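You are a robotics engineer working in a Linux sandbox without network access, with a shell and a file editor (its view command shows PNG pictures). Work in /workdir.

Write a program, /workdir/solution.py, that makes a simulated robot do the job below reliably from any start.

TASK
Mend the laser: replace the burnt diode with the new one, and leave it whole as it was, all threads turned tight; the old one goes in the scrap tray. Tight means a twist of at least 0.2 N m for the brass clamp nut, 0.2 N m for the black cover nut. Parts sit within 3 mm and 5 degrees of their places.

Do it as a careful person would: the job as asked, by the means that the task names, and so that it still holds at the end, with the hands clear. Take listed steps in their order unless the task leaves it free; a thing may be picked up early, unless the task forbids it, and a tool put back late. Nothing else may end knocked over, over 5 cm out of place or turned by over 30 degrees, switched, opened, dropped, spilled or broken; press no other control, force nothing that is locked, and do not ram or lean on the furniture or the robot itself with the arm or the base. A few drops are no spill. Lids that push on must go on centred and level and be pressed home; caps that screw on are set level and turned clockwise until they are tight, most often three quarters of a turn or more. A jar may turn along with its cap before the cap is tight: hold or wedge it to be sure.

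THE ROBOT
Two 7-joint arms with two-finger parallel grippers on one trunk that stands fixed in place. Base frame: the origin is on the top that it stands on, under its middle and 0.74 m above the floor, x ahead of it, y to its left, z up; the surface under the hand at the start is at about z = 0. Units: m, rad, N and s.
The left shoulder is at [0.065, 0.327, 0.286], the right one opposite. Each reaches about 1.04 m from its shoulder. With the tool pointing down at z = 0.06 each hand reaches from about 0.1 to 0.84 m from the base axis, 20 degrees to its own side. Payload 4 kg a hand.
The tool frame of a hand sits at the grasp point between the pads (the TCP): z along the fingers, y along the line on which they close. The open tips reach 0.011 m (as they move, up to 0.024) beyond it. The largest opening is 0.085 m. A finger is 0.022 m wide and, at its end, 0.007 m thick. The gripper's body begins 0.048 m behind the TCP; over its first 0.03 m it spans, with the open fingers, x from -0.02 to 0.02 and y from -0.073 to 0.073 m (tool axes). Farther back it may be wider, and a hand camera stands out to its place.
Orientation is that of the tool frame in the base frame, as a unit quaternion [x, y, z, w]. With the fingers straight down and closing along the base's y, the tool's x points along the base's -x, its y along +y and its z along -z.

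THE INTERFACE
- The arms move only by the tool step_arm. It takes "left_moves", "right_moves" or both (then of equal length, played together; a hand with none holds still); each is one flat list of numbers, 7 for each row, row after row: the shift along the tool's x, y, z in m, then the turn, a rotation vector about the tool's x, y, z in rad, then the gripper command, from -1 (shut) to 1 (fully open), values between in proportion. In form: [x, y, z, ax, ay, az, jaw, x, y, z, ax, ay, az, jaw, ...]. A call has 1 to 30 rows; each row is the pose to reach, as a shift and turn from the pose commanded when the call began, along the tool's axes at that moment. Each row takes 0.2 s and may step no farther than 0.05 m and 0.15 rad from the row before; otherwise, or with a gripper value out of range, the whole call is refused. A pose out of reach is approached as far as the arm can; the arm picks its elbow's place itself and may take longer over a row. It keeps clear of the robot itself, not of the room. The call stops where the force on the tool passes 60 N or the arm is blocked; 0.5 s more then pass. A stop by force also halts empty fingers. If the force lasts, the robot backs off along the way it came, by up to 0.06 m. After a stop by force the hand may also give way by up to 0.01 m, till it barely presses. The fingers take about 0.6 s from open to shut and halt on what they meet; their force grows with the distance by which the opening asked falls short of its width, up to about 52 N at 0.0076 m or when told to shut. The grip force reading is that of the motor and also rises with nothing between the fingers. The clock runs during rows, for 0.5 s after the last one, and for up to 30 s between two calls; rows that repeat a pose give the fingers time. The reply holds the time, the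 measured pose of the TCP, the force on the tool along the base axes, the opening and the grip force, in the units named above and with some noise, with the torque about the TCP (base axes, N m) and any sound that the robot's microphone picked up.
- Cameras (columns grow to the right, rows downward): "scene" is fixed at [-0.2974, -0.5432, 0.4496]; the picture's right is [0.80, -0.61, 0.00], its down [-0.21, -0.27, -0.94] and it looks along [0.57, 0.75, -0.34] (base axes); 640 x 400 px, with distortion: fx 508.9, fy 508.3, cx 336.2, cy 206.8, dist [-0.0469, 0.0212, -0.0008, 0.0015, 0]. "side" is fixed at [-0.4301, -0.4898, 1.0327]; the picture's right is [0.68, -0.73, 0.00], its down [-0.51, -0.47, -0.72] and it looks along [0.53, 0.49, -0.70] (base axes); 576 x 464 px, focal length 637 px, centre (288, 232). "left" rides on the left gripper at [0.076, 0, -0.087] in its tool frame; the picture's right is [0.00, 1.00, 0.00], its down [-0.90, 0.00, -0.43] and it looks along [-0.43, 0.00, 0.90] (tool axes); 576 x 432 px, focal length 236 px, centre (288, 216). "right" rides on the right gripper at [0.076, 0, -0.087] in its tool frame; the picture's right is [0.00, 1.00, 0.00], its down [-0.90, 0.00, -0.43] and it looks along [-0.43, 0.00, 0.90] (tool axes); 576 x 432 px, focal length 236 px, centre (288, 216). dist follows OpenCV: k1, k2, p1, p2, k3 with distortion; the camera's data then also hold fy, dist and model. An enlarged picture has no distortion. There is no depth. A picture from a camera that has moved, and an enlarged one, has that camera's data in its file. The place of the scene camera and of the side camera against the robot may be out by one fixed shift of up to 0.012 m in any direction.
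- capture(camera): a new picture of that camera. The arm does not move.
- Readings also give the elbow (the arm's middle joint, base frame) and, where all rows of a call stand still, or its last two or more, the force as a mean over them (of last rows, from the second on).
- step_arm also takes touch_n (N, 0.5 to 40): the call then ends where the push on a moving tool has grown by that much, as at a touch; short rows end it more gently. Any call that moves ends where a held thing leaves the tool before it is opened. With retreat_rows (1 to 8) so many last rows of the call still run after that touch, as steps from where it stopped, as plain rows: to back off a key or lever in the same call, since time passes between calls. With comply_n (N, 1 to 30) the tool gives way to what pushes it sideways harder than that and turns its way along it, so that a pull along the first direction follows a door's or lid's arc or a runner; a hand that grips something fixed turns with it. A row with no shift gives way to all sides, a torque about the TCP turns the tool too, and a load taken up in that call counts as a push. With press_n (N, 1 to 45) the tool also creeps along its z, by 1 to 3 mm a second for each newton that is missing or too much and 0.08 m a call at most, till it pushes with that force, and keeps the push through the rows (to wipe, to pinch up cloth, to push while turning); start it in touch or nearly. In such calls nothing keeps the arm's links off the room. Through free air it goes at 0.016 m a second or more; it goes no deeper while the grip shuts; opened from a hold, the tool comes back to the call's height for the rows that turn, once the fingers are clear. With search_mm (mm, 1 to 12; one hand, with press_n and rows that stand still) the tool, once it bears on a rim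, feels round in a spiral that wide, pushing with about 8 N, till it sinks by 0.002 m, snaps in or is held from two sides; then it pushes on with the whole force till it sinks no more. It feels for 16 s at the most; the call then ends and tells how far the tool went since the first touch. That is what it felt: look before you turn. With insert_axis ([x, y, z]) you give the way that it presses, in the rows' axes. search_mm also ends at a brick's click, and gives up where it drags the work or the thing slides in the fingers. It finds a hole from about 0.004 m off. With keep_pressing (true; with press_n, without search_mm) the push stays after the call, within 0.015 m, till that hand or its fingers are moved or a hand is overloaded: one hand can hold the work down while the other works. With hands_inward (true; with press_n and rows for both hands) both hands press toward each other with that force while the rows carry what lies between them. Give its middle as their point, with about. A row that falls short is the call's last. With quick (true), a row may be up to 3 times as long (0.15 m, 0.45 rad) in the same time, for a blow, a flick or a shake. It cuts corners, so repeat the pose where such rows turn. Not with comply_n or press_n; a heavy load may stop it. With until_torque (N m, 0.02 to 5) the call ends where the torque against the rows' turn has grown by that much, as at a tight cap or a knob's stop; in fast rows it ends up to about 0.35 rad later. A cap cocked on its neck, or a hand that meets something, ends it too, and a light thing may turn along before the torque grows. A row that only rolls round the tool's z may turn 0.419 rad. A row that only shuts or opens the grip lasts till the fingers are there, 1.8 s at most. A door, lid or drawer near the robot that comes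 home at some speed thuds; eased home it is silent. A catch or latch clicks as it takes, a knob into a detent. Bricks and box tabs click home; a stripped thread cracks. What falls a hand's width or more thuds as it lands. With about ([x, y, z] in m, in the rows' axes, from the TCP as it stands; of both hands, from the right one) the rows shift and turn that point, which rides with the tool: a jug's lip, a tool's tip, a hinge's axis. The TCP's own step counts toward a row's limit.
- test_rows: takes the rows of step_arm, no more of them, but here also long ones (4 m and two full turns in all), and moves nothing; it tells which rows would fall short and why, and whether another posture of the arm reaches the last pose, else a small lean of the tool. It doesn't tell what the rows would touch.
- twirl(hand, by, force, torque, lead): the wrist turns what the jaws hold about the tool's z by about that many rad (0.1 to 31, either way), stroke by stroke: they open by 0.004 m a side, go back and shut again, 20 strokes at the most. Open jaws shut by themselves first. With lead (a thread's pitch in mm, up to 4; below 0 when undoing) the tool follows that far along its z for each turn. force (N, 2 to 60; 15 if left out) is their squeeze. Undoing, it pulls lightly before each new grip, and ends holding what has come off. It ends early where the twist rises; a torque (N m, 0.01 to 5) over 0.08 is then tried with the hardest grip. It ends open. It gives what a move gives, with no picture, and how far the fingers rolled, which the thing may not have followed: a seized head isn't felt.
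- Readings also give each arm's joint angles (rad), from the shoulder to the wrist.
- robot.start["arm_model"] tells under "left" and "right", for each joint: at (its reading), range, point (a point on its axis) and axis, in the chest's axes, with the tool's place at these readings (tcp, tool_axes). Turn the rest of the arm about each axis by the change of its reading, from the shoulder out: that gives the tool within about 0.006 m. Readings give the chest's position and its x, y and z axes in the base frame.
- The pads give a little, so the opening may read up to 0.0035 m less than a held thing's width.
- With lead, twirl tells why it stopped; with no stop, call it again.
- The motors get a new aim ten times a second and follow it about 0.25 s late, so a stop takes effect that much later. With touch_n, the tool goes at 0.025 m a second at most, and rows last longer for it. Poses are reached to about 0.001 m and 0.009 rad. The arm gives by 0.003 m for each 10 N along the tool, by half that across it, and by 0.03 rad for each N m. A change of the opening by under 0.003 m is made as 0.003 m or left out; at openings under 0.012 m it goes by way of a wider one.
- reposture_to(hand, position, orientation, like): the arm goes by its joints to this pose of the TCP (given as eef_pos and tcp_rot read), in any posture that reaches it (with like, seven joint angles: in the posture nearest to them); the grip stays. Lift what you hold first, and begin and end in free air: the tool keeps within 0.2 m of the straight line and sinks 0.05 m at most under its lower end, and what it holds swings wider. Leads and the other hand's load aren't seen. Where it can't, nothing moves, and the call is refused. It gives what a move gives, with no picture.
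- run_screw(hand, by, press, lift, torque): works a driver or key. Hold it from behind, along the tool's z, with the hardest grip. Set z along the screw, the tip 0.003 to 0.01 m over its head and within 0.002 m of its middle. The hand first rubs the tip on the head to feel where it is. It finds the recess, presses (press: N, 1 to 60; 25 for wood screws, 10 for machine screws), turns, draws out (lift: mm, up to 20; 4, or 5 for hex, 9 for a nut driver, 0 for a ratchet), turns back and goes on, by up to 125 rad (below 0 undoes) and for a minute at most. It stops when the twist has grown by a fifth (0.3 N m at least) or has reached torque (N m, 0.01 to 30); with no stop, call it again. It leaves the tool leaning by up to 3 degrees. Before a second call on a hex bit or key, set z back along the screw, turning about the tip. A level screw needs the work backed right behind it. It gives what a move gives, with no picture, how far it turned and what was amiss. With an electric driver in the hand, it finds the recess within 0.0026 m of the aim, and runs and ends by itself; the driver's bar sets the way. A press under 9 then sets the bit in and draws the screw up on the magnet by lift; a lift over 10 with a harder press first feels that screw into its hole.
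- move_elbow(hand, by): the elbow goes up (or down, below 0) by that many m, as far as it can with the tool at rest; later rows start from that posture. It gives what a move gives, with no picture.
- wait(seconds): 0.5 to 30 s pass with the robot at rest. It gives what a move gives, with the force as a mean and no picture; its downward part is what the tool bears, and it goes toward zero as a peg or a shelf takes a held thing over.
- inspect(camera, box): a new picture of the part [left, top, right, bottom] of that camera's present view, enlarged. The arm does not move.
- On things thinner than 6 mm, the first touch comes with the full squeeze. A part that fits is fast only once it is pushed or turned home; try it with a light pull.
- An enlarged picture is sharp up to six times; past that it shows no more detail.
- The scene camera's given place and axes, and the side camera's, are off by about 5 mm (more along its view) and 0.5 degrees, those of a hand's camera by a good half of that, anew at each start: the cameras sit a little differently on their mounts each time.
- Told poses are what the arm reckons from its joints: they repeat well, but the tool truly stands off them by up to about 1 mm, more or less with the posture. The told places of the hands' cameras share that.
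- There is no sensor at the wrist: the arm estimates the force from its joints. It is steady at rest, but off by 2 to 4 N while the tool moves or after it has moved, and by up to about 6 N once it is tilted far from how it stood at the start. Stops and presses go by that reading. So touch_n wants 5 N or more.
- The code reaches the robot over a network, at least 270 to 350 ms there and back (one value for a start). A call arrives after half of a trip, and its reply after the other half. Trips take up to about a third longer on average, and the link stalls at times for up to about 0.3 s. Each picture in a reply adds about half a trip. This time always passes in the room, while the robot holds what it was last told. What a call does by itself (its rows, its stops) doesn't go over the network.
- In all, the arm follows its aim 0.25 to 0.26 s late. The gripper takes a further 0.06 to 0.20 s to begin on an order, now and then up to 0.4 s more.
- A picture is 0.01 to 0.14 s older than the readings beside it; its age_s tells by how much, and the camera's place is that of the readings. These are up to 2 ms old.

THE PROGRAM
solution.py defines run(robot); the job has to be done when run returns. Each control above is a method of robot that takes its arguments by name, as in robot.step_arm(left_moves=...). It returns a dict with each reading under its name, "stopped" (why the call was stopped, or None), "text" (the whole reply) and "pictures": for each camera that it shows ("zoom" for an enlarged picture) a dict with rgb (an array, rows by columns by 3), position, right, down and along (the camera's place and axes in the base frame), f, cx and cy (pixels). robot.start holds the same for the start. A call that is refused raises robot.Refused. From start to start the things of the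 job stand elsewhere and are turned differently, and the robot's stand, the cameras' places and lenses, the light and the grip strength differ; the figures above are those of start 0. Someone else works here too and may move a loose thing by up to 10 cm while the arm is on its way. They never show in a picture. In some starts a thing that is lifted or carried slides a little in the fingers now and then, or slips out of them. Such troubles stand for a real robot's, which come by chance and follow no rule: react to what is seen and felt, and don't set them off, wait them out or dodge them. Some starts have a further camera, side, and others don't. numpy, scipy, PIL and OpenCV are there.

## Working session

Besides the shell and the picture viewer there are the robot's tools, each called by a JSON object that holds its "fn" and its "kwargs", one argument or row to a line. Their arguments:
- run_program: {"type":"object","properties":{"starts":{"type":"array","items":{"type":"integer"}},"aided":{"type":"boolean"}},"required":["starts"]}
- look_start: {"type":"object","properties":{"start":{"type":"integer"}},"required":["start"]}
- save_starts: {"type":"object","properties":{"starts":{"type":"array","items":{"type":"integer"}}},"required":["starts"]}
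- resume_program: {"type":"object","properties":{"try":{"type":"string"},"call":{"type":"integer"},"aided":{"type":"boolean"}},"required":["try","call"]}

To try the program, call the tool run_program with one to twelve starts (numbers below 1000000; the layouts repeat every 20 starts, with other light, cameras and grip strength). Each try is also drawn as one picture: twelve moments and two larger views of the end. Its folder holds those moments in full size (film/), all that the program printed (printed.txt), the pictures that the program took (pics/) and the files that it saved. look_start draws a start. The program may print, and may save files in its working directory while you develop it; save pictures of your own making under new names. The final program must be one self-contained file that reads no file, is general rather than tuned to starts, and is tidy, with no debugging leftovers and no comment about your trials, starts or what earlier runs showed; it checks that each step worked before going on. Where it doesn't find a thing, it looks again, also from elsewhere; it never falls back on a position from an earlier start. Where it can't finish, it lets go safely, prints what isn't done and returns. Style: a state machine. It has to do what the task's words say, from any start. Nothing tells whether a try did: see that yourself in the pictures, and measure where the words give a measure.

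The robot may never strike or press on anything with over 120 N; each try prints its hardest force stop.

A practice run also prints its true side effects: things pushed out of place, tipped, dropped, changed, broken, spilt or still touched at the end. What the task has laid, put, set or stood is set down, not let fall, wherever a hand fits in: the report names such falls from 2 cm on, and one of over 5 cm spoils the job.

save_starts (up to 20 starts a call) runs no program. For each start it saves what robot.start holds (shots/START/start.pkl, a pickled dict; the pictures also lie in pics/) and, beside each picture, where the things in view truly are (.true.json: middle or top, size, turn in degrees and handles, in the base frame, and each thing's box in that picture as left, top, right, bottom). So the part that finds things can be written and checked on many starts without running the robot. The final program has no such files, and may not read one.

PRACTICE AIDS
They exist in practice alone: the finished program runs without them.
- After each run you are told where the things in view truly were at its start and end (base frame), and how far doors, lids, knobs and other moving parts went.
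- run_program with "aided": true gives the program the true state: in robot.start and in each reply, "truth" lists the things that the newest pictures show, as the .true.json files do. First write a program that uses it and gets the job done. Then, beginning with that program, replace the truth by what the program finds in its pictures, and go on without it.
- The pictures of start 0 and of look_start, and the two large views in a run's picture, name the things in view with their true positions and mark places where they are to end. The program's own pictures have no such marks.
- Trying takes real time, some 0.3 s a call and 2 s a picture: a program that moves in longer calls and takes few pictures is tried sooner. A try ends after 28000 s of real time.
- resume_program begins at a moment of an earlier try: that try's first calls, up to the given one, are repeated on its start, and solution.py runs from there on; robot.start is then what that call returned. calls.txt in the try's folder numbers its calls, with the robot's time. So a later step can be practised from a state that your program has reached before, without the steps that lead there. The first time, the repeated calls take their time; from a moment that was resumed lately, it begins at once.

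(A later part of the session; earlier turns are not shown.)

```bash
cd /workdir; cat src/e_bench.py
```

```text
# ------------------------------------------------------------------- bench
# A layer is a square map of the bench, with rows along y and columns along x.

CELL = 0.005
PLAN = grid(0.4, -0.1, 0.0, 0.55, CELL)
RELIEF_SIZE = 1101


def cells_of(layer, points):
    cell = CELL * (len(PLAN) - 1) / (len(layer) - 1)
    return np.clip(np.round((points[..., :2] - PLAN[0, 0, :2]) / cell).astype(np.int32), 0, len(layer) - 1)


def value_at(layer, points):
    cells = cells_of(layer, points)
    return layer[cells[..., 1], cells[..., 0]]


def reshaped(mask, operation, size):
    """A mask after one of OpenCV's morphological operations, with a square of that many cells."""
    return cv2.morphologyEx(mask.astype(np.uint8), operation, np.ones((size, size), np.uint8)) > 0


def box_mask(frame, half_x, half_y):
    local = np.abs(carry(inverse(frame), PLAN))
    return (local[..., 0] < half_x) & (local[..., 1] < half_y)


def area_under(mask, points, margin):
    """For each cell of the plan, the area of the mask under a box around these points, set there."""
    low = np.round((points[:, :2].min(axis=0) - margin) / CELL).astype(int)
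    high = np.round((points[:, :2].max(axis=0) + margin) / CELL).astype(int)
    return CELL ** 2 * cv2.boxFilter(mask.astype(np.float32), -1, tuple(high - low + 1), anchor=tuple(-low), normalize=False)


def too_near_or_far(wrist):
    """Whether the arm is sure not to get its wrist to these points."""
    reach = np.linalg.norm(wrist[..., :2] - SHOULDER, axis=-1)
    return (np.hypot(reach, wrist[..., 2] - 0.286) < 0.25) | (reach > 0.72)


class Bench:
    """Where the bench top is bare, as seen from above."""

    def __init__(self):
        self.bare = np.zeros(PLAN.shape[:2], bool)
        self.taken = np.zeros(PLAN.shape[:2], bool)
        self.barred = np.zeros(PLAN.shape[:2], bool)

    def add(self, view):
        """Note the bare cells in a picture. Gives those that it shows covered."""
        rgb, seen = view.plan(PLAN, CELL)
        bare = cv2.medianBlur(teal(rgb).astype(np.float32), 3) > 0.5
        self.bare |= seen & bare
        return reshaped(seen, cv2.MORPH_ERODE, 7) & ~bare

    def open_top(self):
        """The cells where a loose thing can lie: not on the leaflet, and not off the bench."""
        return reshaped(self.bare, cv2.MORPH_CLOSE, 33)

    def backdrop(self, start):
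        """The heights of the leaflet and whatever else rises beyond x = start."""
        wide = reshaped(reshaped(~self.bare & (PLAN[..., 0] > start), cv2.MORPH_OPEN, 25), cv2.MORPH_DILATE, 3)
        return np.minimum(1.4 * CELL * (np.cumsum(wide, axis=1) - 1), 0.27) * wide

    def bar(self, frame):
        """Rule out a place that proved to be of no use."""
        self.barred |= box_mask(frame, 0.03, 0.03)

    def spot(self, part, tools, others):
        """A level frame on the bare top with room for a part at its origin and for the
        hand at each of these poses in it, or None."""
        low = self.taken | ~self.bare
        walls = reshaped(low, cv2.MORPH_OPEN, 25)
        for other in others:
            centre = other.place @ pose(other.middle)
            low |= box_mask(level(*centre[:3, 3], yaw_of(centre)), *other.half[:2] + 0.005)
            if other.is_tall and not part.is_tall:
                walls |= box_mask(centre, *other.half[:2])
            low |= np.linalg.norm(PLAN[..., :2] - centre[:2, 3], axis=2) < other.spare * (1 if part.is_tall else 0.4)
        base = np.linalg.norm(PLAN[..., :2] - ((0.32, -0.6) if part.is_tall else (0.33, -0.12)), axis=2)
        base += 1000 * ((PLAN[..., 0] < 0.15) | self.barred)
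        hand = np.vstack([carry(tool, hand_points(part.width, part.opening)) for tool in tools])
        foot = np.vstack([part.hull, hand[hand[:, 2] < 0.02]])
        hand = hand[hand[:, 2] < 2 * part.half[2] + 0.115]
        best, least = None, 5.0
        for yaw in np.arange(4) * 90 * DEG:
            turn = level(0, 0, 0, yaw)
            cost = (base + 0.04 * abs(wrap(yaw_of(turn @ tools[0]) + 90 * DEG))
                    + 1e5 * area_under(low, carry(turn, foot), 0.012) + 60 * area_under(low, carry(turn, foot), 0.022)
                    + 1e4 * area_under(walls, carry(turn, hand), 0.01) + 15 * area_under(walls, carry(turn, hand), 0.03))
            for tool in tools:
                wrist = PLAN + np.minimum(carry(turn @ tool, WRIST), (1, 1, 0.34))
                cost += 1000 * reshaped(too_near_or_far(wrist), cv2.MORPH_DILATE, 9)
            if cost.min() < least:
                best, least = level(*PLAN[np.unravel_index(cost.argmin(), cost.shape)], yaw), cost.min()
        return best


class Relief:
    """How high things stand on the bench, by the millimetre."""

    def __init__(self, blocks, backdrop):
        self.blocks = blocks
        self.height = np.zeros((RELIEF_SIZE, RELIEF_SIZE), np.float32)
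        for block in sorted(blocks, key=lambda block: block[:, 2].max()):
            cv2.fillConvexPoly(self.height, cv2.convexHull(cells_of(self.height, block)), float(block[:, 2].max()))
        self.raise_to(cv2.resize(backdrop.astype(np.float32), self.height.shape))

    def raise_to(self, layer):
        self.height = np.maximum(self.height, layer)
        self.widened = cv2.dilate(self.height, cv2.getStructuringElement(cv2.MORPH_ELLIPSE, (5, 5)))

    def add_clutter(self, part, view):
        """Add whatever else a picture shows on the bench next to a part."""
        view = copy.copy(view)
        view.clear = view.clear.copy()
        for block in self.blocks + [carry(part.place, part.middle + corners(*np.outer(part.half + 0.003, (-1, 1))))]:
            if block[:, 2].max() < view.eye[2] - 0.03:
                view.hide(block)
        view.clear = reshaped(view.clear, cv2.MORPH_ERODE, 9).astype(np.uint8)
        points = grid(*carry(part.place, part.middle)[:2], 0.007, 0.05, 0.001)
        rgb, seen = view.plan(points, 0.001)
        taken = reshaped(seen & (cv2.medianBlur(teal(rgb).astype(np.float32), 5) < 0.3), cv2.MORPH_OPEN, 3)
        layer = np.zeros_like(self.height)
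        layer[tuple(cells_of(layer, points[taken]).T[::-1])] = 0.02
        self.raise_to(layer)

    def clash(self, points):
        """A cost for these points being in things, or only just clear of them."""
        deep = np.count_nonzero(value_at(self.height, points) > points[:, 2])
        near = np.count_nonzero(value_at(self.widened, points) > points[:, 2] - 0.0008)
        return 1.5 * (deep > 0) + np.sqrt(deep) / 2 + np.sqrt(near) / 6

    def shows(self, part, frame, eye):
        """Whether most of a part at that pose is in sight from a point."""
        points = carry(frame, inside(part.face))
        points[:, 2] = points[:, 2].max()
        ways = (eye - points) / np.linalg.norm(eye - points, axis=1, keepdims=True)
        rays = points[:, None] + ways[:, None] * np.arange(0.008, 0.14, 0.003)[:, None]
        return (value_at(self.height, rays) < rays[..., 2]).all(axis=1).mean() > 0.8


# ------------------------------------------------------------------- grips

Grip = namedtuple("Grip", "tool held width opening")
LEANS = np.arange(-35, 55.1, 0.5) * DEG     # at which the hand stays clear of the bench


def best_put(part, held, width):
    """The best way to set a held part down: its cost, and the tool's pose
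    in a level frame that is on the bench under the part and headed like it."""
    up = np.column_stack([np.sin(LEANS), 0 * LEANS, -np.cos(LEANS)])
    sole = (carry(held, part.hull) @ up.T).min(axis=0)
    tips = (corners((-0.011, 0.011), (0,), (tip_of(width),)) @ up.T).min(axis=0) - 0.0005
    cost = part.disorder(up @ held[:3, :3]) + np.maximum(sole - tips, 0) / 0.012 + np.abs(LEANS) / (200 * DEG)
    best = cost.argmin()
    tool = downward(0, 0, -min(sole[best], tips[best]), 0, LEANS[best])
    return cost[best], inverse(level(*(tool @ held)[:2, 3], 0, yaw_of(tool @ held))) @ tool


def odd_grips(part):
    """All the grips on a part's pinches, with a cost for each being unsure."""
    for place, pinch, width in part.pinches():
        frame = place @ pinch
        slope, yaw, point = np.arcsin(np.clip(frame[2, 1], -1, 1)), yaw_of(frame), frame[:3, 3]
        if abs(slope) > 0.8:
            continue
        squared = pose(point, -slope * np.array([np.cos(yaw), np.sin(yaw), 0])) @ pose(-point) @ place
        base = (0.15 + 2 * abs(slope) + abs(wrap(yaw + 90 * DEG)) / 15
                + np.linalg.norm(pinch[:3, 3] - part.middle) / 0.04 + 0.3 * (width > 0.03))
        for lean, aside, (depth, shallow) in itertools.product(
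                np.array([0, 12, -12, 25, -24, 36, -35, 46, 55]) * DEG, (0, -0.0045, 0.0045, -0.008, 0.008),
                ((0.0065, 0.0), (0.0035, 0.1), (0.001, 0.5))):
            tool = downward(*point, yaw, lean) @ pose((-aside, 0, depth - tip_of(width)))
            if not too_near_or_far(carry(tool, WRIST)):
                yield base + shallow + (aside / 0.013) ** 2 + abs(lean) / 3, tool, inverse(tool) @ squared, width


def grips_on(part, relief, to_mount, failed):
    """Ways to take a loose part, the best first: clear of other things, and such that
    it can be mounted or set down right. Those like a failed one come late."""
    def clash(grip):
        doubt = sum(gap(grip.tool, other)[0] < 0.006 and gap(grip.tool, other)[1] < 0.3 for other in failed)
        return relief.clash(carry(grip.tool, hand_points(grip.width, grip.opening))) + 2 * doubt

    usual = []
    if tilt_of(part.place) < 0.1:
        usual = [Grip(place @ grip, inverse(grip), part.width, part.opening) for place, grip in part.usual_grips()]
    yield from (grip for grip in usual if clash(grip) == 0 and relief.shows(part, part.place, (grip.tool @ CAMERA)[:3, 3]))
    rated = [(clash(grip), grip) for grip in usual]
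    for cost, tool, held, width in odd_grips(part):
        if not (to_mount and part.can_mount(held)):
            cost += 0.8 * to_mount + best_put(part, held, width)[0]
        for room, narrow in ((0.009, 0.0), (0.004, 0.4)):
            grip = Grip(tool, held, width, width + room)
            rated.append((cost + narrow + clash(grip), grip))
    offered = []
    for _, grip in sorted(rated, key=lambda pair: pair[0])[:1500]:
        if all(np.abs(grip.tool - other)[:3, :3].max() > 0.1 for other in offered):
            offered.append(grip.tool)
            yield grip
```

```bash
cd /workdir; cat src/f_job.py
```

```text
# --------------------------------------------------------------------- job

State = Enum("State", "CLEAR CALIBRATE SURVEY NEXT FIND GRASP LOOSEN LIFT PARK SCRAP FIT TIGHTEN CHECK DONE")
Goal = Enum("Goal", {"OFF": "take off", "SCRAP": "scrap", "ON": "put on"})

STEPS = ([(Goal.OFF, key) for key in ("near_nut", "far_nut", "cover", "shield", "brass_nut", "bar")]
         + [(Goal.SCRAP, "burnt")]
         + [(Goal.ON, key) for key in ("diode", "bar", "brass_nut", "shield", "cover", "far_nut", "near_nut")])
NEED_ROOM = [(Goal.OFF, "cover"), (Goal.OFF, "shield"), (Goal.ON, "diode"), (Goal.OFF, "bar"), (Goal.OFF, "brass_nut")]
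LOOKOUTS = [downward(x, y, 0.36, yaw * DEG) for x, y, yaw in (
    (0.22, 0.1, -10), (0.44, -0.27, -30), (0.27, -0.1, -170), (0.34, 0.12, -170), (0.2, 0.14, -90),
    (0.33, 0.2, -20), (0.5, -0.2, -170), (0.4, -0.42, -100))]
HUB = np.array([0.36, -0.05])   # the middle of the arm's workspace
EASY_YAW = -100 * DEG           # of the hand, which leaves the wrist free to roll both ways
CLEARANCE = 0.135               # what is carried passes over the laser at this height
LEAD = 0.001 / (2 * np.pi)      # rise of a nut for each rad
THREAD = 38.0                   # turn of a nut from its seat to the end of its thread
TIGHT, TIGHT_ENOUGH = 0.34, 0.25    # N m: the twist aimed at, and the least that is accepted
TRIES = 12                      # for each step


class Job:
    def __init__(self, robot):
        self.robot = robot
        self.arm = Arm(robot, "right")
        self.bench = Bench()
        self.parts = make_parts()
        self.laser = None
        self.todo = list(STEPS)
        self.goal = self.part = None
        self.sure = True        # whether the part is taken to lie as it was left
        self.views = []         # the pictures in which it was found
        self.failed = []        # tool poses at which it could not be taken
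        self.grip = None        # how it was taken
        self.held = None        # its pose in the tool frame, while it is in the hand
        self.tries = 0

    # ---- getting about

    def others(self, part):
        return [other for other in self.parts.values() if other is not part and other.place is not None]

    def relief(self, part):
        """What stands on the bench besides a part."""
        blocks = [carry(self.laser, block) for block in LASER_BLOCKS]
        blocks += [carry(other.place, block) for other in self.others(part) for block in other.blocks]
        return Relief(blocks, self.bench.backdrop(self.laser[0, 3] + 0.1))

    def route(self, target):
        """Poses that lead to above a target, clear of the laser, the mast and the leaflet."""
        below = [0.025]
        if self.held is not None:
            below += [tool[2, 3] - carry(tool @ self.held, self.part.hull)[:, 2].min() for tool in (self.arm.aim, target)]
        first, last = (at_height(tool, max(tool[2, 3], CLEARANCE + max(below))) for tool in (self.arm.aim, target))
        start, end = upright(first), upright(last)
        (x0, y0, z0), (x1, y1, z1) = start[:3, 3], end[:3, 3]
        way = [first, start]
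        if abs(y1 - y0) > 0.15 or gap(start, end)[1] > 0.5 and min(x0, x1) < 0.14:
            lane = max(min(x0, x1), 0.29 if min(y0, y1) < -0.15 else 0.22)
            if not 0.14 < x0 < lane + 0.05:
                way.append(shifted(start, x=lane - x0))
            if not 0.14 < x1 < lane + 0.05:
                way.append(shifted(end, x=lane - x1, z=max(z0 - z1, 0) * (z0 > 0.3)))
        return way + [end, last]

    def can_reach(self, target):
        return self.arm.can_go(*self.route(target), target)

    def travel(self, target):
        self.arm.must_go(*self.route(target))
        self.check_grip()

    def check_grip(self):
        if self.held is not None and abs(self.arm.opening - self.grip.width) > 0.003:
            raise Trouble(f"the {self.part.name} is not in the fingers")

    # ---- seeing

    def look_at(self, part, frame, margin):
        return self.arm.look(carry(frame, part.face.mean(axis=0) if part.is_tall else part.middle), part.radius + margin)

    def note(self, part, frame):
        """Keep a pose as a part's place; of those that look alike, the nearest to its last one."""
        if part.period == np.pi and part.place is not None and abs(wrap(yaw_of(part.place) - yaw_of(frame))) > np.pi / 2:
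            frame = frame @ HALF_TURN
        part.place = frame

    def see(self, part, guess, radius, span):
        """Look for a part that lies much like a guess, from where the hand is."""
        view = self.look_at(part, guess, radius + 0.008)
        frame = recognise(part, view, guess, radius, span)
        if frame is not None:
            self.note(part, frame)
            self.views.append(view)
        return frame is not None

    def vantage(self, part, frame, yaws):
        """A tool pose in reach, at one of these yaws, from which a part shows at that pose; or None."""
        relief = self.relief(part)
        point = carry(frame, part.middle)[:2]
        height = max(carry(frame, part.hull)[:, 2].max() + 0.075, CLEARANCE + 0.025)
        inward = (HUB - point) / max(np.linalg.norm(HUB - point), 0.06)
        for back, yaw in itertools.product((0.0, 0.06), yaws):
            spot = downward(*point + back * inward, height + back, yaw)
            if relief.shows(part, frame, (spot @ CAMERA)[:3, 3]) and self.can_reach(spot):
                return spot
        return None

    def supports(self, part):
        """The heights at which a part may lie, each with the cells where it can."""
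        if self.laser is None:
            return [(BASE, None)]
        heights = [0.0, BASE]
        if len(part.attitudes) > 1:
            heights += [DECK, part.seat[2] + part.foot]
            heights += [carry(other.place, other.face)[:, 2].min() for other in self.others(part) if other.is_tall]
        top = value_at(self.relief(part).height, PLAN)
        allowed = self.bench.open_top() | box_mask(self.laser, 0.085, 0.13)
        return [(height, allowed & reshaped(np.abs(top - height) < 0.009, cv2.MORPH_DILATE, 5)) for height in heights]

    def guesses(self, part, view, attitudes, centre=None, radius=0.33):
        """The likeliest poses of a part in a wide picture."""
        centre = view.eye[:2] if centre is None else centre
        cell = np.clip(part.radius / 12, 0.0015, 0.003)
        turns = [turn for attitude in attitudes for turn in part.turned(pose(turn=attitude), headings(part, cell))]
        found = [guess for height, allowed in self.supports(part) if allowed is None or allowed.any() for guess in
                 search(part, view, np.array([*centre, height + part.half[2]]), radius, turns, cell, 4, allowed)]
        return [frame for score, frame in sorted(found, key=lambda guess: -guess[0])[:5] if score > 0.5]

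    def spot_standing(self, part, view):
        """Look for a part that stands level in a wide picture."""
        return any(self.see(part, guess, 0.012, 0.35) for guess in self.guesses(part, view, part.attitudes[:1]))

    def is_it(self, part, view, frame):
        """Tells apart things of one shape."""
        if isinstance(part, Diode):
            return is_burnt(view, frame) == (part is self.parts["burnt"])
        return all(gap(other.place, frame)[0] > 0.015 for other in self.others(part) if other.name == part.name)

    def examine(self, part, frame):
        """Look at a sighting from two sides, and note how the part lies if it is there."""
        yaws = yaw_of(self.arm.tool) + np.array([0, 45, -45, 90, -90, 135, -135, 180]) * DEG
        self.views = []
        for _ in range(2):
            spot = self.vantage(part, frame, yaws)
            if spot is not None:
                self.travel(spot)
                self.views.append(self.look_at(part, frame, 0.022))
                yaws = yaw_of(spot) + np.array([90, -90, 135, -135, 180, 45, -45]) * DEG
        floor = value_at(self.relief(part).height, carry(frame, part.hull)).min()
        frame = locate(part, self.views, carry(frame, part.middle), 0.015, floor)
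        if frame is None or not any(self.is_it(part, view, frame) for view in self.views):
            return False
        self.note(part, frame)
        return True

    def lookouts(self, part):
        """Tool poses to look for a part from, each with the point to enlarge, if any."""
        if part.place is None:
            return [(spot, None) for spot in LOOKOUTS]
        x, y = part.place[:2, 3]
        near = [(downward(x, y, 0.23 + 2 * part.half[2], yaw * DEG), (x, y, 0)) for yaw in (-100, -10, -190, 80)]
        for side_x, side_y, yaw in ((-1, -1, 45), (1, -1, 150), (-1, 1, -60), (1, 1, -135)):
            corner = carry(self.laser, (0.05 * side_x, 0.09 * side_y, 0))
            near.append((downward(*corner[:2], 0.27, yaw * DEG), corner))
        near.sort(key=lambda lookout: np.hypot(lookout[1][0] - x, lookout[1][1] - y))
        wide = [(spot, None) for spot in sorted(LOOKOUTS, key=lambda spot: gap(spot, part.place)[0])]
        return near[:6] + wide[:3] + near[6:] + wide[3:]

    def hunt(self, part):
        """Look for a part, which may lie any way, around its last place and then all over the bench."""
        false = []
        for spot, point in self.lookouts(part):
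            if not self.can_reach(spot):
                continue
            self.travel(spot)
            view = self.arm.look(point, 0.15)
            self.bench.add(view)
            area = () if point is None else (point[:2], 0.19)
            for guess in self.guesses(part, view, part.attitudes[:2], *area):
                close = self.look_at(part, guess, 0.02)
                frame = locate(part, [close], carry(guess, part.middle), 0.012)
                if frame is not None and self.is_it(part, close, frame) and all(gap(frame, other)[0] > 0.01 for other in false):
                    if self.examine(part, frame):
                        return
                    false.append(frame)
                    break
        self.tries += 3
        raise Trouble(f"the {part.name} is nowhere to be seen")

    def standing(self):
        """The part's pose by its pictures; level on the bench or its seat if it is nearly so."""
        part, frame = self.part, self.part.place
        for _ in range(2):
            height = min((-part.foot, part.seat[2]), key=lambda z: abs(z - frame[2, 3]))
            if tilt_of(frame) < 0.07 and abs(height - frame[2, 3]) < 0.0035:
                flat = level(*frame[:2, 3], height, yaw_of(frame))
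                frame, share, _ = align(part.edges, self.views[-1:], flat, slack_of(part, 0.003, 0, 0, 0.05))
                return frame if share > 0.5 else flat
            frame, _, _ = align(part.edges, self.views, frame, slack_of(part, 0.004, 0.004, 0.1, 0.1))
        return shifted(frame, z=max(-carry(frame, part.hull)[:, 2].min(), 0))

    def measure_held(self):
        """See how the part lies in the hand. False if it does not show there."""
        self.check_grip()
        view = self.look_at(self.part, self.arm.tool @ self.held, 0.008)
        held = pose_in_hand(self.part, view, self.held)
        if held is not None:
            self.held = held
        return held is not None

    # ---- holding

    def close(self, grip, held):
        self.arm.set_opening(0.0)
        self.grip, self.held = grip, held
        self.check_grip()

    def release(self):
        self.part.place = self.arm.tool @ self.held
        self.arm.set_opening(max(self.grip.opening, self.grip.width + 0.007))
        self.held = None

    def leave(self):
        """Let go of the part and back off."""
        self.release()
        self.arm.must_go(shifted(self.arm.aim, z=0.035), stride=0.01)

    def put(self):
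        """The tool's pose for setting the held part down at the origin, and whether it then lies right."""
        _, tool = best_put(self.part, self.held, self.grip.width)
        return tool, self.part.disorder((tool @ self.held)[2, :3]) < 0.3

    def set_down(self, frame):
        """Set the held part down on a frame under the hand. False if something is in the way."""
        arm = self.arm
        hover = 0.015 + 0.3 * self.part.radius
        arm.must_go(shifted(frame @ self.put()[0], z=hover), stride=0.015)
        seen = self.measure_held()
        tool, right = self.put()
        target = frame @ tool
        arm.must_go(shifted(target, z=hover))
        if not arm.go(shifted(target, z=0.004), stride=0.004, touch_n=10):
            self.check_grip()
        if arm.sink(target, 0.007) > 0.006:
            return False
        self.check_grip()
        self.sure = seen and right and abs(tool[2, 0]) < 0.6
        self.leave()
        return True

    # ---- nuts

    def regrip_nut(self, point, angle):
        """Let go of the nut at the height of a point, roll by an angle and take it again there."""
        arm, part = self.arm, self.part
        arm.play([at_height(arm.aim, point[2] + inverse(self.held)[2, 3])])
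        self.release()
        arm.roll(angle)
        tool = level(*point, yaw_of(arm.aim)) @ part.grip
        arm.settle(tool, within=0.0006)
        return Grip(tool, inverse(part.grip), part.width, part.opening)

    def comes_off(self):
        """Pull lightly on the nut; whether it follows."""
        arm = self.arm
        start, height = arm.aim, arm.tool[2, 3]
        arm.play([at_height(start, height + 0.0035)] * 2)
        self.check_grip()
        return arm.tool[2, 3] > height + 0.0023

    def turn_tight(self, grip):
        """Take the nut and turn it on in small steps, to the mark or else to the most that the
        fingers give before they slip round it. Gives the twist that goes when they let go."""
        arm = self.arm
        unloaded = arm.steady_twist()
        self.close(grip, grip.held)
        twists = []
        for step in range(36):
            arm.roll(0.04)
            twists.append(arm.twist - unloaded)
            means = np.convolve(twists, np.ones(3) / 3)[:len(twists)]
            if step > 2 and means[-1] > (TIGHT if step < 17 else max(means.max() - 0.04, TIGHT_ENOUGH)):
                break
        loaded = arm.steady_twist()
        self.check_grip()
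        self.release()
        return loaded - arm.steady_twist()

    # ---- states

    def clear(self):
        """Put the left arm out of the way."""
        left = Arm(self.robot, "left")
        left.go(at_height(left.aim, 0.4), downward(0.26, 0.62, 0.4))
        for spot, heading in ((downward(0.26, 0.62, 0.4), 1.0), (downward(-0.11, 0.7, 0.38, 60 * DEG), 2.0)):
            left.reposture(spot, [-heading, 0.2, 0.0, 1.4, 0.0, 1.54, 1.0])
        self.arm.must_go(at_height(self.arm.aim, 0.36))
        return State.CALIBRATE

    def calibrate(self):
        """Find the laser, and with it the error in the mounting of the hand camera."""
        cover = self.parts["cover"]
        for spot in LOOKOUTS:
            if self.arm.go(*self.route(spot)) and self.spot_standing(cover, self.arm.look()):
                break
        else:
            raise Trouble("the laser is nowhere to be seen")
        start = level(*cover.place[:2, 3], BASE, wrap(yaw_of(cover.place), np.pi))
        views = []
        for x, y, z, yaw in ((0.035, 0.07, 0.23, -10), (0.03, -0.08, 0.21, -10), (0, -0.03, 0.2, -90), (-0.01, 0, 0.21, -170)):
            spot = downward(start[0, 3] + x, start[1, 3] + y, z, yaw * DEG)
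            if self.arm.go(spot) and self.arm.go(spot):
                views.append(self.look_at(cover, start, 0.0))
        if len(views) < 3:
            raise Trouble("the laser cannot be seen from all sides")
        frame, share, mount = align(cover.edges, views, start, (0.01, 0.01, 0, 0, 0, 0.1),
                                    (0.008, 0.005, 0.003, 0.0018, 0.001, 0.0006), [0.004] * 3 + [0.008] * 3)
        if share < 0.55:
            raise Trouble("the pictures of the laser do not agree")
        self.arm.mount = self.arm.mount @ mount
        self.laser = at_height(frame, 0.0)
        for part in self.parts.values():
            if part.seat and part is not self.parts["diode"]:
                part.place = part.home = self.laser @ pose(part.seat)
        return State.SURVEY

    def survey(self):
        """Map the bare bench top, and find the tray and the new diode."""
        wanted = [self.parts["tray"], self.parts["diode"]]
        for spot in LOOKOUTS[:2]:
            self.travel(spot)
            view = self.arm.look()
            self.bench.taken |= self.bench.add(view)
            wanted = [part for part in wanted if not self.spot_standing(part, view)]
        for part in wanted:
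            self.hunt(part)
        return State.NEXT

    def next(self):
        if not self.todo:
            return State.DONE
        self.goal, key = self.todo[0]
        self.part, self.sure, self.failed, self.tries = self.parts[key], True, [], 0
        self.parts["diode"].home = self.parts["burnt"].home
        return State.FIND

    def find(self):
        part = self.part
        self.views = []
        if self.sure:
            yaws = [yaw_of(place @ grip) for place, grip in part.usual_grips()]
            spot = self.vantage(part, part.place, yaws + [EASY_YAW, -170 * DEG, -10 * DEG])
            if spot is not None:
                self.travel(spot)
                self.sure = self.see(part, part.place, 0.02, 0.6)
        if not self.views:
            self.hunt(part)
        return State.GRASP

    def is_at_home(self):
        part = self.part
        off = inverse(part.home) @ part.place
        return np.linalg.norm(off[:2, 3]) < 0.005 and tilt_of(off) < 0.15 and (part.period == 0 or abs(yaw_of(off)) < 0.15)

    def choose_grip(self):
        part = self.part
        if self.is_at_home():
            grips = [Grip(place @ grip, inverse(grip), part.width, part.opening) for place, grip in part.usual_grips()]
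        else:
            relief = self.relief(part)
            if not part.is_tall:
                relief.add_clutter(part, self.views[-1])
            grips = grips_on(part, relief, self.goal is Goal.ON, self.failed)
        for grip in itertools.islice(grips, 60):
            if self.can_reach(grip.tool):
                return grip
        raise Trouble(f"the {part.name} is out of reach")

    def grasp(self):
        part, arm = self.part, self.arm
        before = part.place = self.standing()
        grip = self.choose_grip()
        self.failed.append(grip.tool)
        arm.set_opening(grip.opening)
        self.travel(shifted(grip.tool, z=0.03))
        arm.must_go(shifted(grip.tool, z=0.03), stride=0.02, **({} if self.sure else {"touch_n": 12}))
        if not self.see(part, before, 0.008, 0.25) and len(self.views) < 2:
            raise Trouble(f"the {part.name} is no longer there")
        part.place = self.standing()
        if gap(before, part.place)[0] > 0.008:
            raise Trouble(f"the {part.name} has moved")
        at_home = self.is_at_home()
        if at_home and self.goal is not Goal.ON and not self.tries:
            part.home = level(*part.place[:2, 3], part.seat[2], yaw_of(part.place))
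        elif at_home and isinstance(part, Nut):
            part.place[:2, 3] = part.home[:2, 3]
        turn = turn_of(part.place @ inverse(before))[2]
        target = level(*carry(part.place, part.middle), turn) @ pose(-carry(before, part.middle)) @ grip.tool
        arm.settle(shifted(target, z=0.02), within=0.0007)
        if not arm.go(target, stride=0.003, touch_n=10) and arm.tool[2, 3] > target[2, 3] + 0.004:
            raise Trouble(f"the fingers met something beside the {part.name}")
        arm.settle(at_height(target, arm.aim[2, 3]) if arm.stopped else target, within=0.0006)
        error = inverse(arm.tool) @ target
        self.close(grip, pose(error[:3, 3] * (1, 0, 1), turn_of(error) * (0, 1, 0)) @ grip.held)
        return State.LOOSEN if at_home and isinstance(part, Nut) else State.LIFT

    def loosen(self):
        arm = self.arm
        start = (arm.aim @ self.held)[:3, 3]
        first, last = arm.roll_range(arm.aim)
        stroke, turned = first, 0.0
        while turned < 1.8 * THREAD:
            turned -= arm.roll(stroke, -stroke * LEAD)
            self.check_grip()
            if self.comes_off():
                return State.LIFT
            grip = self.regrip_nut(start + (0, 0, min(turned, THREAD) * LEAD), last - first)
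            self.close(grip, grip.held)
            stroke = first - last
        raise Trouble(f"the {self.part.name} does not come off")

    def lift(self):
        part, arm = self.part, self.arm
        rise = part.lift + 0.008 if self.sure else 0.04
        if not arm.go(shifted(arm.aim, z=rise), stride=0.004, touch_n=25):
            self.check_grip()
            raise Trouble(f"the {part.name} is stuck")
        self.check_grip()
        self.failed = []
        if self.goal is Goal.ON and part.can_mount(self.held):
            return State.FIT
        return State.SCRAP if self.goal is Goal.SCRAP and self.put()[1] else State.PARK

    def free_place(self):
        """A frame on the bench for the held part; if it can be, one that the harder parts will not need."""
        part, others = self.part, self.others(self.part)
        kept = []
        for goal, key in itertools.takewhile(lambda step: self.parts[step[1]] is not part, NEED_ROOM):
            later = copy.copy(self.parts[key])
            if (goal, key) in self.todo:
                tools = [later.grip] + [HALF_TURN @ later.grip] * (goal is Goal.ON)
                later.place, later.spare = self.bench.spot(later, tools, others + kept), 0.0
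                kept += [later] * (later.place is not None)
        for later in kept:
            later.is_tall = False
        tool, right = self.put()
        both = [tool, shifted(part.grip, z=-part.foot)] if right else [tool]
        spots = (self.bench.spot(part, tools, around) for tools, around in ((both, others + kept), (both, others), ([tool], others)))
        return next((spot for spot in spots if spot is not None), None)

    def park(self):
        """Set the part down on the bench, as nearly right way up as this grip allows."""
        relief = self.relief(self.part)
        for _ in range(20):
            frame = self.free_place()
            if frame is None:
                break
            target = frame @ self.put()[0]
            hand = carry(shifted(target, z=0.002), hand_points(self.grip.width, self.grip.opening))
            if relief.clash(hand) < 1 and self.can_reach(target):
                self.travel(target)
                if self.set_down(frame):
                    if self.sure and self.goal is Goal.OFF:
                        return State.CHECK
                    self.tries += 1
                    return State.FIND
            self.bench.bar(frame)
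        self.bench.barred[:] = False
        raise Trouble(f"there is no room for the {self.part.name}")

    def tray_place(self):
        """A frame in the tray at which the arm can set the burnt diode down."""
        tray, relief, tool = self.parts["tray"].place, self.relief(self.part), self.put()[0]
        away = tray[:2, 3] - SHOULDER
        x, y = tray[:2, 3] + 0.008 * away / np.linalg.norm(away)
        heading = np.arctan2(away[1], away[0]) - yaw_of(tool)
        hand = carry(shifted(tool, z=0.002), hand_points(self.grip.width, self.grip.opening))
        frames = [level(x, y, Tray.floor + 0.025 * np.sin(abs(pitch) * DEG), heading + turn * DEG) @ pose(turn=(pitch * DEG, 0, 0))
                  for pitch in (0, 15, -20) for turn in (0, -25, 25, -50, 50, -75, 75, -110, 110, 180)]
        for frame in sorted(frames, key=lambda frame: int(relief.clash(carry(frame, hand)))):
            if self.can_reach(frame @ tool):
                return frame
        raise Trouble("the scrap tray is out of reach")

    def scrap(self):
        tray = self.parts["tray"]
        for _ in range(4):
            before, frame = tray.place, self.tray_place()
            self.travel(frame @ self.put()[0])
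            if not self.see(tray, before, 0.02, 0.4):
                self.hunt(tray)
            elif gap(before, tray.place)[0] < 0.008 and self.set_down(frame):
                return State.CHECK
        raise Trouble("the burnt diode cannot be laid in the tray")

    def mount_pose(self, home):
        """The tool's pose that brings the held part to a pose, as it now lies in the hand."""
        if not self.measure_held() or not self.part.can_mount(self.held):
            raise Trouble(f"the {self.part.name} needs another grip")
        return home @ inverse(self.held)

    def fit(self):
        part, arm = self.part, self.arm
        home, hover = part.home, part.lift + 0.004
        if isinstance(part, Nut):
            home, hover = level(*home[:2, 3], home[2, 3] + THREAD * LEAD, EASY_YAW), 0.009
        self.travel(home @ inverse(self.held))
        target = self.mount_pose(home)
        arm.must_go(at_height(target, arm.aim[2, 3]))
        if not arm.go(shifted(target, z=hover), stride=0.005, touch_n=10):
            raise Trouble(f"something is in the way of the {part.name}")
        offsets = [(0, 0), (0.0014, 0), (-0.0014, 0), (0, 0.0014), (0, -0.0014), (0, 0)]
        while offsets:
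            target = shifted(self.mount_pose(home), *offsets.pop(0))
            arm.settle(shifted(target, z=hover), self.held[:3, 3])
            height = arm.sink(target, 0.004)
            self.check_grip()
            if height < 0.0022:
                if isinstance(part, Nut):
                    return State.TIGHTEN
                self.leave()
                return State.CHECK
            pushed = (arm.tool - target)[:2, 3]
            offsets.sort(key=lambda offset: -pushed @ offset)
            arm.must_go(shifted(target, z=hover), stride=0.005)
        raise Trouble(f"the {part.name} does not go home")

    def tighten(self):
        arm = self.arm
        start = (arm.aim @ self.held)[:3, 3]
        first, last = arm.roll_range(arm.aim)
        rolled, turned, engaged = 0.0, 0.0, False
        while turned < 1.8 * THREAD:
            if not engaged:
                arm.play([shifted(arm.aim, z=-0.002)])
            stroke = last - rolled
            angle = arm.roll(stroke, -stroke * LEAD, 0.4 if turned + stroke < THREAD - 4 else 0.2, until_torque=0.35)
            self.check_grip()
            rolled, turned = rolled + angle, turned + angle
            seated = arm.stopped or turned > THREAD + 4
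            engaged = engaged or not self.comes_off()
            if not engaged and turned > 15:
                raise Trouble(f"the {self.part.name} does not take its thread")
            grip = self.regrip_nut(start - (0, 0, min(turned, THREAD) * LEAD * engaged), first - rolled)
            wrist = arm.wrist
            if seated and self.turn_tight(grip) > TIGHT_ENOUGH:
                if turned < 0.7 * THREAD:
                    raise Trouble(f"the {self.part.name} binds on its thread")
                arm.must_go(shifted(arm.aim, z=0.035), stride=0.01)
                return State.CHECK
            rolled, turned = first + wrist - arm.wrist, turned + wrist - arm.wrist
            self.close(grip, grip.held)
        raise Trouble(f"the {self.part.name} does not come tight")

    def check(self):
        """See that the part is where this step should have left it."""
        part = self.part
        if not self.see(part, part.place, 0.012, 0.3):
            raise Trouble(f"the {part.name} is not where it was put")
        if self.goal is Goal.ON:
            off = inverse(part.home) @ part.place
            if np.linalg.norm(off[:3, 3]) > 0.003 or tilt_of(off) > 5 * DEG:
                raise Trouble(f"the {part.name} does not sit right")
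        self.todo.pop(0)
        return State.NEXT

    # ---- the machine

    def recover(self, state):
        """Where to go on after a trouble. What is still in the fingers is never let fall."""
        arm, part = self.arm, self.part
        self.sure = False
        arm.play([arm.aim] * 2)
        if self.held is not None and arm.opening > 0.004:
            self.grip = self.grip._replace(width=arm.opening)
            if state in (State.FIT, State.SCRAP, State.PARK) and self.tries < TRIES:
                return State.PARK
            height = carry(arm.tool @ self.held, part.hull)[:, 2].min()
            arm.go(shifted(arm.aim, z=-height - 0.003), stride=0.004, touch_n=10)
            self.release()
        elif self.held is not None:
            part.place, self.held = arm.tool @ self.held, None
        height = max(arm.aim[2, 3], CLEARANCE + 0.03)
        if not arm.go(at_height(arm.aim, height), stride=0.01) and state in (State.LOOSEN, State.TIGHTEN):
            arm.go(downward(*arm.aim[:3, 3], EASY_YAW), downward(*arm.aim[:2, 3], height, EASY_YAW))
        return State.FIND if part else state

    def run(self):
        state = State.CLEAR
        while state is not State.DONE and self.tries < TRIES:
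            try:
                state = getattr(self, state.name.lower())()
            except (Trouble, self.robot.Refused) as trouble:
                print(f"{state.name.lower()}: {trouble}")
                self.tries += 1
                state = self.recover(state)
        self.arm.go(at_height(self.arm.aim, 0.3))
        for goal, key in self.todo:
            print(f"not done: {goal.value} the {self.parts[key].name}")
        if not self.todo:
            print("the laser is mended")


def run(robot):
    Job(robot).run()
```

```bash
cd /workdir; cat src/z_dev.py; cat v/vz.py; cat v/sv.py; cat v/ed.py; cat v/reg.py
```

```text
# ======== development hooks
import pickle, os, time, sys, traceback
np.set_printoptions(precision=4, suppress=True, linewidth=200)
DEV = dict(n=0, job=None, truth={}, t=0.0, state='', call=0)
def _fmt(T): return f"({T[0,3]*1000:.1f},{T[1,3]*1000:.1f},{T[2,3]*1000:.1f}|y{yaw_of(T)/DEG:.1f} t{tilt_of(T)/DEG:.1f})"
_log = open('log.txt', 'w', buffering=1)
def LOG(*a): print(f"[{DEV['call']} {DEV['t']:.0f}]", *a, file=_log)
_print = print
def print(*a, **k):
    _print(*a, **k)
    if 'file' not in k: LOG('PRINT', *a)
class _Robot:
    def __init__(s, r): s._r = r; s.start = r.start; s.Refused = r.Refused
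    def __getattr__(s, name):
        def call(**kw):
            DEV['call'] += 1
            try: o = getattr(s._r, name)(**kw)
            except s.Refused as e:
                LOG('REFUSED', name, e); raise
            DEV['t'] = o.get('time_s', DEV['t']); DEV['o'] = o if 'right_eef_pos' in o else DEV.get('o')
            if name == 'test_rows' and 'short' in o['text']: LOG('    test', o['text'][:170].replace('right hand would fall short: ', ''))
            if o.get('stopped'): LOG('    stop', o['stopped'][:70], o.get('right_eef_pos'), o.get('right_ft_force'), o.get('right_wrist_torque'))
            if 'sound' in o['text'].lower() or 'microph' in o['text'].lower(): LOG('    SOUND', [l for l in o['text'].split('\n') if 'sound' in l.lower() or 'microph' in l.lower()])
            if 'truth' in o and o.get('pictures'): DEV['truth'] = o['truth']
            return o
        return call
_look = Arm.look
def look(self, point=None, radius=0.0):
    v = _look(self, point, radius); DEV['n'] += 1; v.n = DEV['n']; j = DEV['job']
    os.makedirs('views', exist_ok=True)
    pic = dict(f=v.focal, cx=v.centre[0] + .5, cy=v.centre[1] + .5, right=v.told[:3, 0], down=v.told[:3, 1], along=v.told[:3, 2], position=v.told[:3, 3])
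    pickle.dump(dict(pic=pic, jpg=cv2.imencode('.png', v.rgb.astype(np.uint8))[1], opening=v.opening, mount=self.mount, state=DEV['state'], truth=DEV['truth'], laser=j.laser,
                     part=[k for k, p in j.parts.items() if p is j.part], held=j.held, places={k: p.place for k, p in j.parts.items()}), open(f"views/{v.n:03d}.pkl", 'wb'))
    return v
Arm.look = look
_align = align
def align(*a, **k):
    r = _align(*a, **k); DEV.setdefault('shares', []).append(round(r[1], 2)); return r
def _near(part, T):
    names = {'red cover': 'red laser cover', 'heat shield': 'copper heat shield', 'clamp bar': 'green clamp bar', 'new diode': 'diode'}
    c = [t for t in DEV['truth'] if t['name'] == names.get(part.name, part.name) and 'centre' in t]
    if not c: return ''
    t = min(c, key=lambda t: np.linalg.norm(np.array(t['centre'][:2]) - T[:2, 3])); return f"truth {t['centre']} {t.get('yaw')} {t.get('tilt')}"
_recognise = recognise
def recognise(part, view, guess, *a, **k):
    DEV['shares'] = []; r = _recognise(part, view, guess, *a, **k); j = DEV['job']
    off = ''
    if r is not None and part.home is not None and gap(r, part.home)[0] < 0.02: off = 'off' + _fmt(inverse(part.home) @ r)
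    LOG(f"  see#{view.n}", part.name, 'None guess ' + _fmt(guess) if r is None else _fmt(r), off, DEV['shares'], _near(part, guess if r is None else r)); return r
_pih = pose_in_hand
def pose_in_hand(part, view, held):
    DEV['shares'] = []; r = _pih(part, view, held)
    LOG(f"  held#{view.n}", part.name, None if r is None else 'change' + _fmt(inverse(held) @ r) + ' vs nominal' + _fmt(part.grip @ r), DEV['shares'][:8], 'w', view.opening); return r
_sink = Arm.sink
def sink(self, target, *a):
    r = _sink(self, target, *a); LOG(f"  sink {r*1000:.1f} lateral", (self.tool - target)[:2, 3] * 1000, DEV['o']['right_ft_force']); return r
Arm.sink = sink
_roll = Arm.roll
def roll(self, angle, *a, **k):
    r = _roll(self, angle, *a, **k); o = DEV['o']
    if self.jaw < -0.9: LOG(f"    roll {angle:.2f}->{r:.2f} z {self.tool[2,3]*1000:.1f} aim {self.aim[2,3]*1000:.1f} w {self.opening} tw {self.twist} q7 {self.wrist}", o['right_ft_force'], 'elb', o['right_elbow'][2])
    return r
Arm.roll = roll
_st = Job.standing
def standing(self):
    DEV['shares'] = []; r = _st(self); LOG('  standing', _fmt(r), 'moved', (r - self.part.place)[:3, 3] * 1000, DEV['shares']); return r
Job.standing = standing
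_co = Job.comes_off
def comes_off(self):
    z = self.arm.tool[2, 3]; r = _co(self); LOG(f"    pull {(self.arm.tool[2,3]-z)*1000:.1f}", DEV['o']['right_ft_force'][2], r); return r
Job.comes_off = comes_off
def _wrap_state(name):
    f = getattr(Job, name)
    def g(self):
        DEV['state'] = name; LOG(name.upper(), self.part.name if self.part else '', 'at', _fmt(self.arm.tool), 'w', self.arm.opening)
        if name == DEV.get('stop_at'): self.todo = []; return State.DONE
        os.makedirs('states', exist_ok=True); snap = dict(vars(self)); snap.pop('robot'); a = snap.pop('arm'); snap['part'] = [k for k, p in self.parts.items() if p is self.part]
        snap['parts'] = {k: (p.home, p.place) for k, p in self.parts.items()}; snap['view'] = None; snap['bench'] = vars(self.bench); snap['goal'] = self.goal and self.goal.name; snap['todo'] = len(self.todo)
        pickle.dump((name, snap, a.aim, a.jaw, a.mount), open(f"states/{DEV['call']:04d}{name}.pkl", 'wb'))
        r = f(self)
        if name == 'clear': LOG('  left', DEV['o']['left_joint angles'], DEV['o']['left_elbow'], DEV['o']['left_eef_pos'])
        if name == 'calibrate': LOG('  laser', _fmt(self.laser), 'mount', self.arm.mount[:3, 3] * 1000, turn_of(self.arm.mount) / DEG, DEV['shares'][-1], _near(self.parts['cover'], self.laser))
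        return r
    setattr(Job, name, g)
for _s in State:
    if _s is not State.DONE: _wrap_state(_s.name.lower())
def restore(j, path):
    name, snap, j.arm.aim, j.arm.jaw, j.arm.mount = pickle.load(open(path, 'rb'))
    for k, (h, p) in snap.pop('parts').items(): j.parts[k].home, j.parts[k].place = h, p
    vars(j.bench).update(snap.pop('bench')); snap['part'] = j.parts[snap['part'][0]] if snap['part'] else None
    snap['goal'] = snap['goal'] and Goal[snap['goal']]; snap['todo'] = STEPS[len(STEPS) - snap['todo']:]; vars(j).update(snap)
    Job.clear = lambda self: State[name.upper()]
def run(robot):
    j = DEV['job'] = Job(_Robot(robot))
    if os.path.exists('/workdir/devcfg.py'): exec(open('/workdir/devcfg.py').read(), globals(), dict(j=j))
    try: j.run()
    except Exception:
        print(traceback.format_exc()[-900:])
    print('time', DEV['t'], 'calls', DEV['call'], 'pics', DEV['n'], 'cpu', round(time.process_time()))
import sys,pickle,json,glob,os
for f in sorted(glob.glob('/workdir/src/[a-y]_*.py')): exec(compile(open(f).read(),f,'exec'))
sys.path.insert(0,'/workdir')
from mont import mont
np.set_printoptions(precision=4,suppress=True,linewidth=160)
def tool_of(p,q):
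    T=np.eye(4); T[:3,:3]=Rotation.from_quat(q).as_matrix(); T[:3,3]=p; return T
def draw(view,edges_list,mask=True):
    im=cv2.cvtColor(view.rgb.astype(np.uint8),cv2.COLOR_RGB2BGR).copy()
    if mask:
        cs,_=cv2.findContours(view.clear,cv2.RETR_LIST,cv2.CHAIN_APPROX_SIMPLE); cv2.drawContours(im,cs,-1,(255,0,255),1)
    for e in edges_list:
        for u in view.project(e[:,:3]):
            if np.abs(u).max()<3000: cv2.circle(im,(int(u[0]*16),int(u[1]*16)),18,(0,255,0),-1,cv2.LINE_AA,4)
    return im
def placed(shape,T,view): return moved(T,shape(carry(inverse(T),view.camera[:3,3])))
CAM=np.eye(4); CAM[:3]=np.array([[0,-0.90283,-0.43,0.0762],[1,0,0,0],[0,-0.43,0.90283,-0.0867]])
def load(png,w=0.085,mount=np.eye(4)):
    d=json.load(open(png[:-4]+'.json')); d['rgb']=cv2.cvtColor(cv2.imread(png),cv2.COLOR_BGR2RGB)
    C=np.eye(4); C[:3]=np.column_stack([d[k] for k in("right","down","along","position")])
    return View(d,w,mount)
def rect(view,T,half=(0.06,0.06),cell=0.0002,grid=0.01):
    xs=np.arange(half[0],-half[0],-cell); ys=np.arange(half[1],-half[1],-cell)
    P=np.stack(np.broadcast_arrays(xs[:,None],ys[None],0.),-1)
    im=cv2.cvtColor(view.plan(carry(T,P),cell)[0].astype(np.uint8),cv2.COLOR_RGB2BGR)
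    for g in np.arange(-0.2,0.2,grid):
        for h in np.arange(-0.2,0.2,grid):
            cv2.circle(im,(round((half[1]-h)/cell),round((half[0]-g)/cell)),3 if abs(g)+abs(h)<1e-6 else 1,(255,0,255),-1)
    return im
def mkview(d,w,mount=np.eye(4)):
    C=np.eye(4); C[:3]=np.column_stack([d[k] for k in("right","down","along","position")])
    return View(d,w,mount)
# sv.py run n n n ... : montage of saved views with model overlay
exec(open('/workdir/v/vz.py').read())
def lv(run,n):
    d=pickle.load(open(f'/workdir/runs/{run}/views/{n:03d}.pkl','rb')); p=d['pic']; p['rgb']=cv2.imdecode(d['jpg'],1)
    return View(p,d['opening'],d['mount']),d
if __name__=='__main__' and sys.argv[0].endswith('sv.py'):
    ims=[];labs=[];P=make_parts(); run=None
    for a in sys.argv[1:]:
        if 'start' in a: run=a; continue
        v,d=lv(run,int(a)); E=[]
        if d['part'] and os.environ.get('OV'):
            p=P[d['part'][0]]; T=v.tool@d['held'] if d['held'] is not None else d['places'][d['part'][0]]
            E=[placed(p.edges,T,v)]
        ims.append(draw(v,E,mask=False)); labs.append(f"{run[-3:]} #{a} {d['state']}")
    c=min(len(ims),4 if len(ims)>6 or len(ims)==4 else 3); w=int(os.environ.get('W',440))
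    mont(ims,'/workdir/v/a.jpg',c,w,w*3//4,labs)
def sub(f, a, b, n=1):
    f='/workdir/src/'+f
    s=open(f).read(); assert s.count(a)>=1, (f,a); assert n==0 or s.count(a)==n, (f,a,s.count(a)); open(f,'w').write(s.replace(a,b))
def between(f, a, b, new):
    f='/workdir/src/'+f
    s=open(f).read(); i=s.index(a); j=s.index(b,i); open(f,'w').write(s[:i]+new+s[j:])
# regression of recognise / pose_in_hand on saved views
exec(open('/workdir/v/sv.py').read())
import re,collections
from multiprocessing import Pool
P=make_parts()
def fix(k,T,held=False):
    return T
def one(run):
    out=[]; log=open(f'/workdir/runs/{run}/log.txt').read()
    for f in sorted(glob.glob(f'/workdir/runs/{run}/views/*.pkl')):
        n=int(f[-7:-4]); v,d=lv(run,n)
        if not d['part']: continue
        k=d['part'][0]; p=P[k]
        global align
        if not hasattr(align,'S'):
            a0=align
            def align(*a,**kw):
                r=a0(*a,**kw); align.S.append(r[1]); return r
            align.S=[]
        align.S=[]
        m=re.search(rf'held#{n} .*',log)
        if m:
            H=d['held']; r=pose_in_hand(p,v,H)
            o=re.search(r'change\((\S+),(\S+),(\S+)\|y(\S+) t(\S+)\)',m.group(0))
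            out.append((run,n,'held',k,None if r is None else np.r_[(inverse(H)@r)[:3,3]*1000,tilt_of(inverse(H)@r)/DEG],o and np.array(o.groups(),float)[[0,1,2,4]],max(align.S)))
            continue
        m=re.search(rf'see#{n} {p.name} \((\S+),(\S+),(\S+)\|y(\S+) t(\S+)\)',log)
        if m and d['state'] in('grasp','check','find'):
            o=np.array(m.groups(),float); G=d['places'][k]
            if np.linalg.norm(G[:3,3]*1000-o[:3])>12: continue
            r=recognise(p,v,G,{'grasp':.008,'check':.012,'find':.02}[d['state']],0.3)
            out.append((run,n,d['state'],k,None if r is None else np.r_[r[:3,3]*1000-o[:3],tilt_of(r)/DEG],np.r_[0,0,0,o[4]],max(align.S)))
    return out
if __name__=='__main__':
    runs=[r[5:] for r in sorted(glob.glob(sys.argv[1] if len(sys.argv)>1 else 'runs/025_start*'))]
    R=sum(Pool(4).map(one,runs),[]); G=collections.defaultdict(list)
    for r in R:
        if r[4] is None: print('NONE',r[0],r[1],r[2],r[3],round(r[6],2)); continue
        G[(r[3].replace('near_','').replace('far_',''),r[2])].append(np.r_[r[4][:3]-r[5][:3],r[4][3],r[6]])
        if np.abs(r[4][:2]-r[5][:2]).max()>1.6 or r[4][3]>4.5: print('DIFF',r[0],r[1],r[2],r[3],r[4].round(1),r[5],round(r[6],2))
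    for k,a in sorted(G.items()):
        a=np.array(a); print(k,len(a),'d',a[:,:3].mean(0).round(2),a[:,:3].std(0).round(2),'tilt',a[:,3].max().round(1),'share',np.percentile(a[:,4],[0,10,50]).round(2))
```

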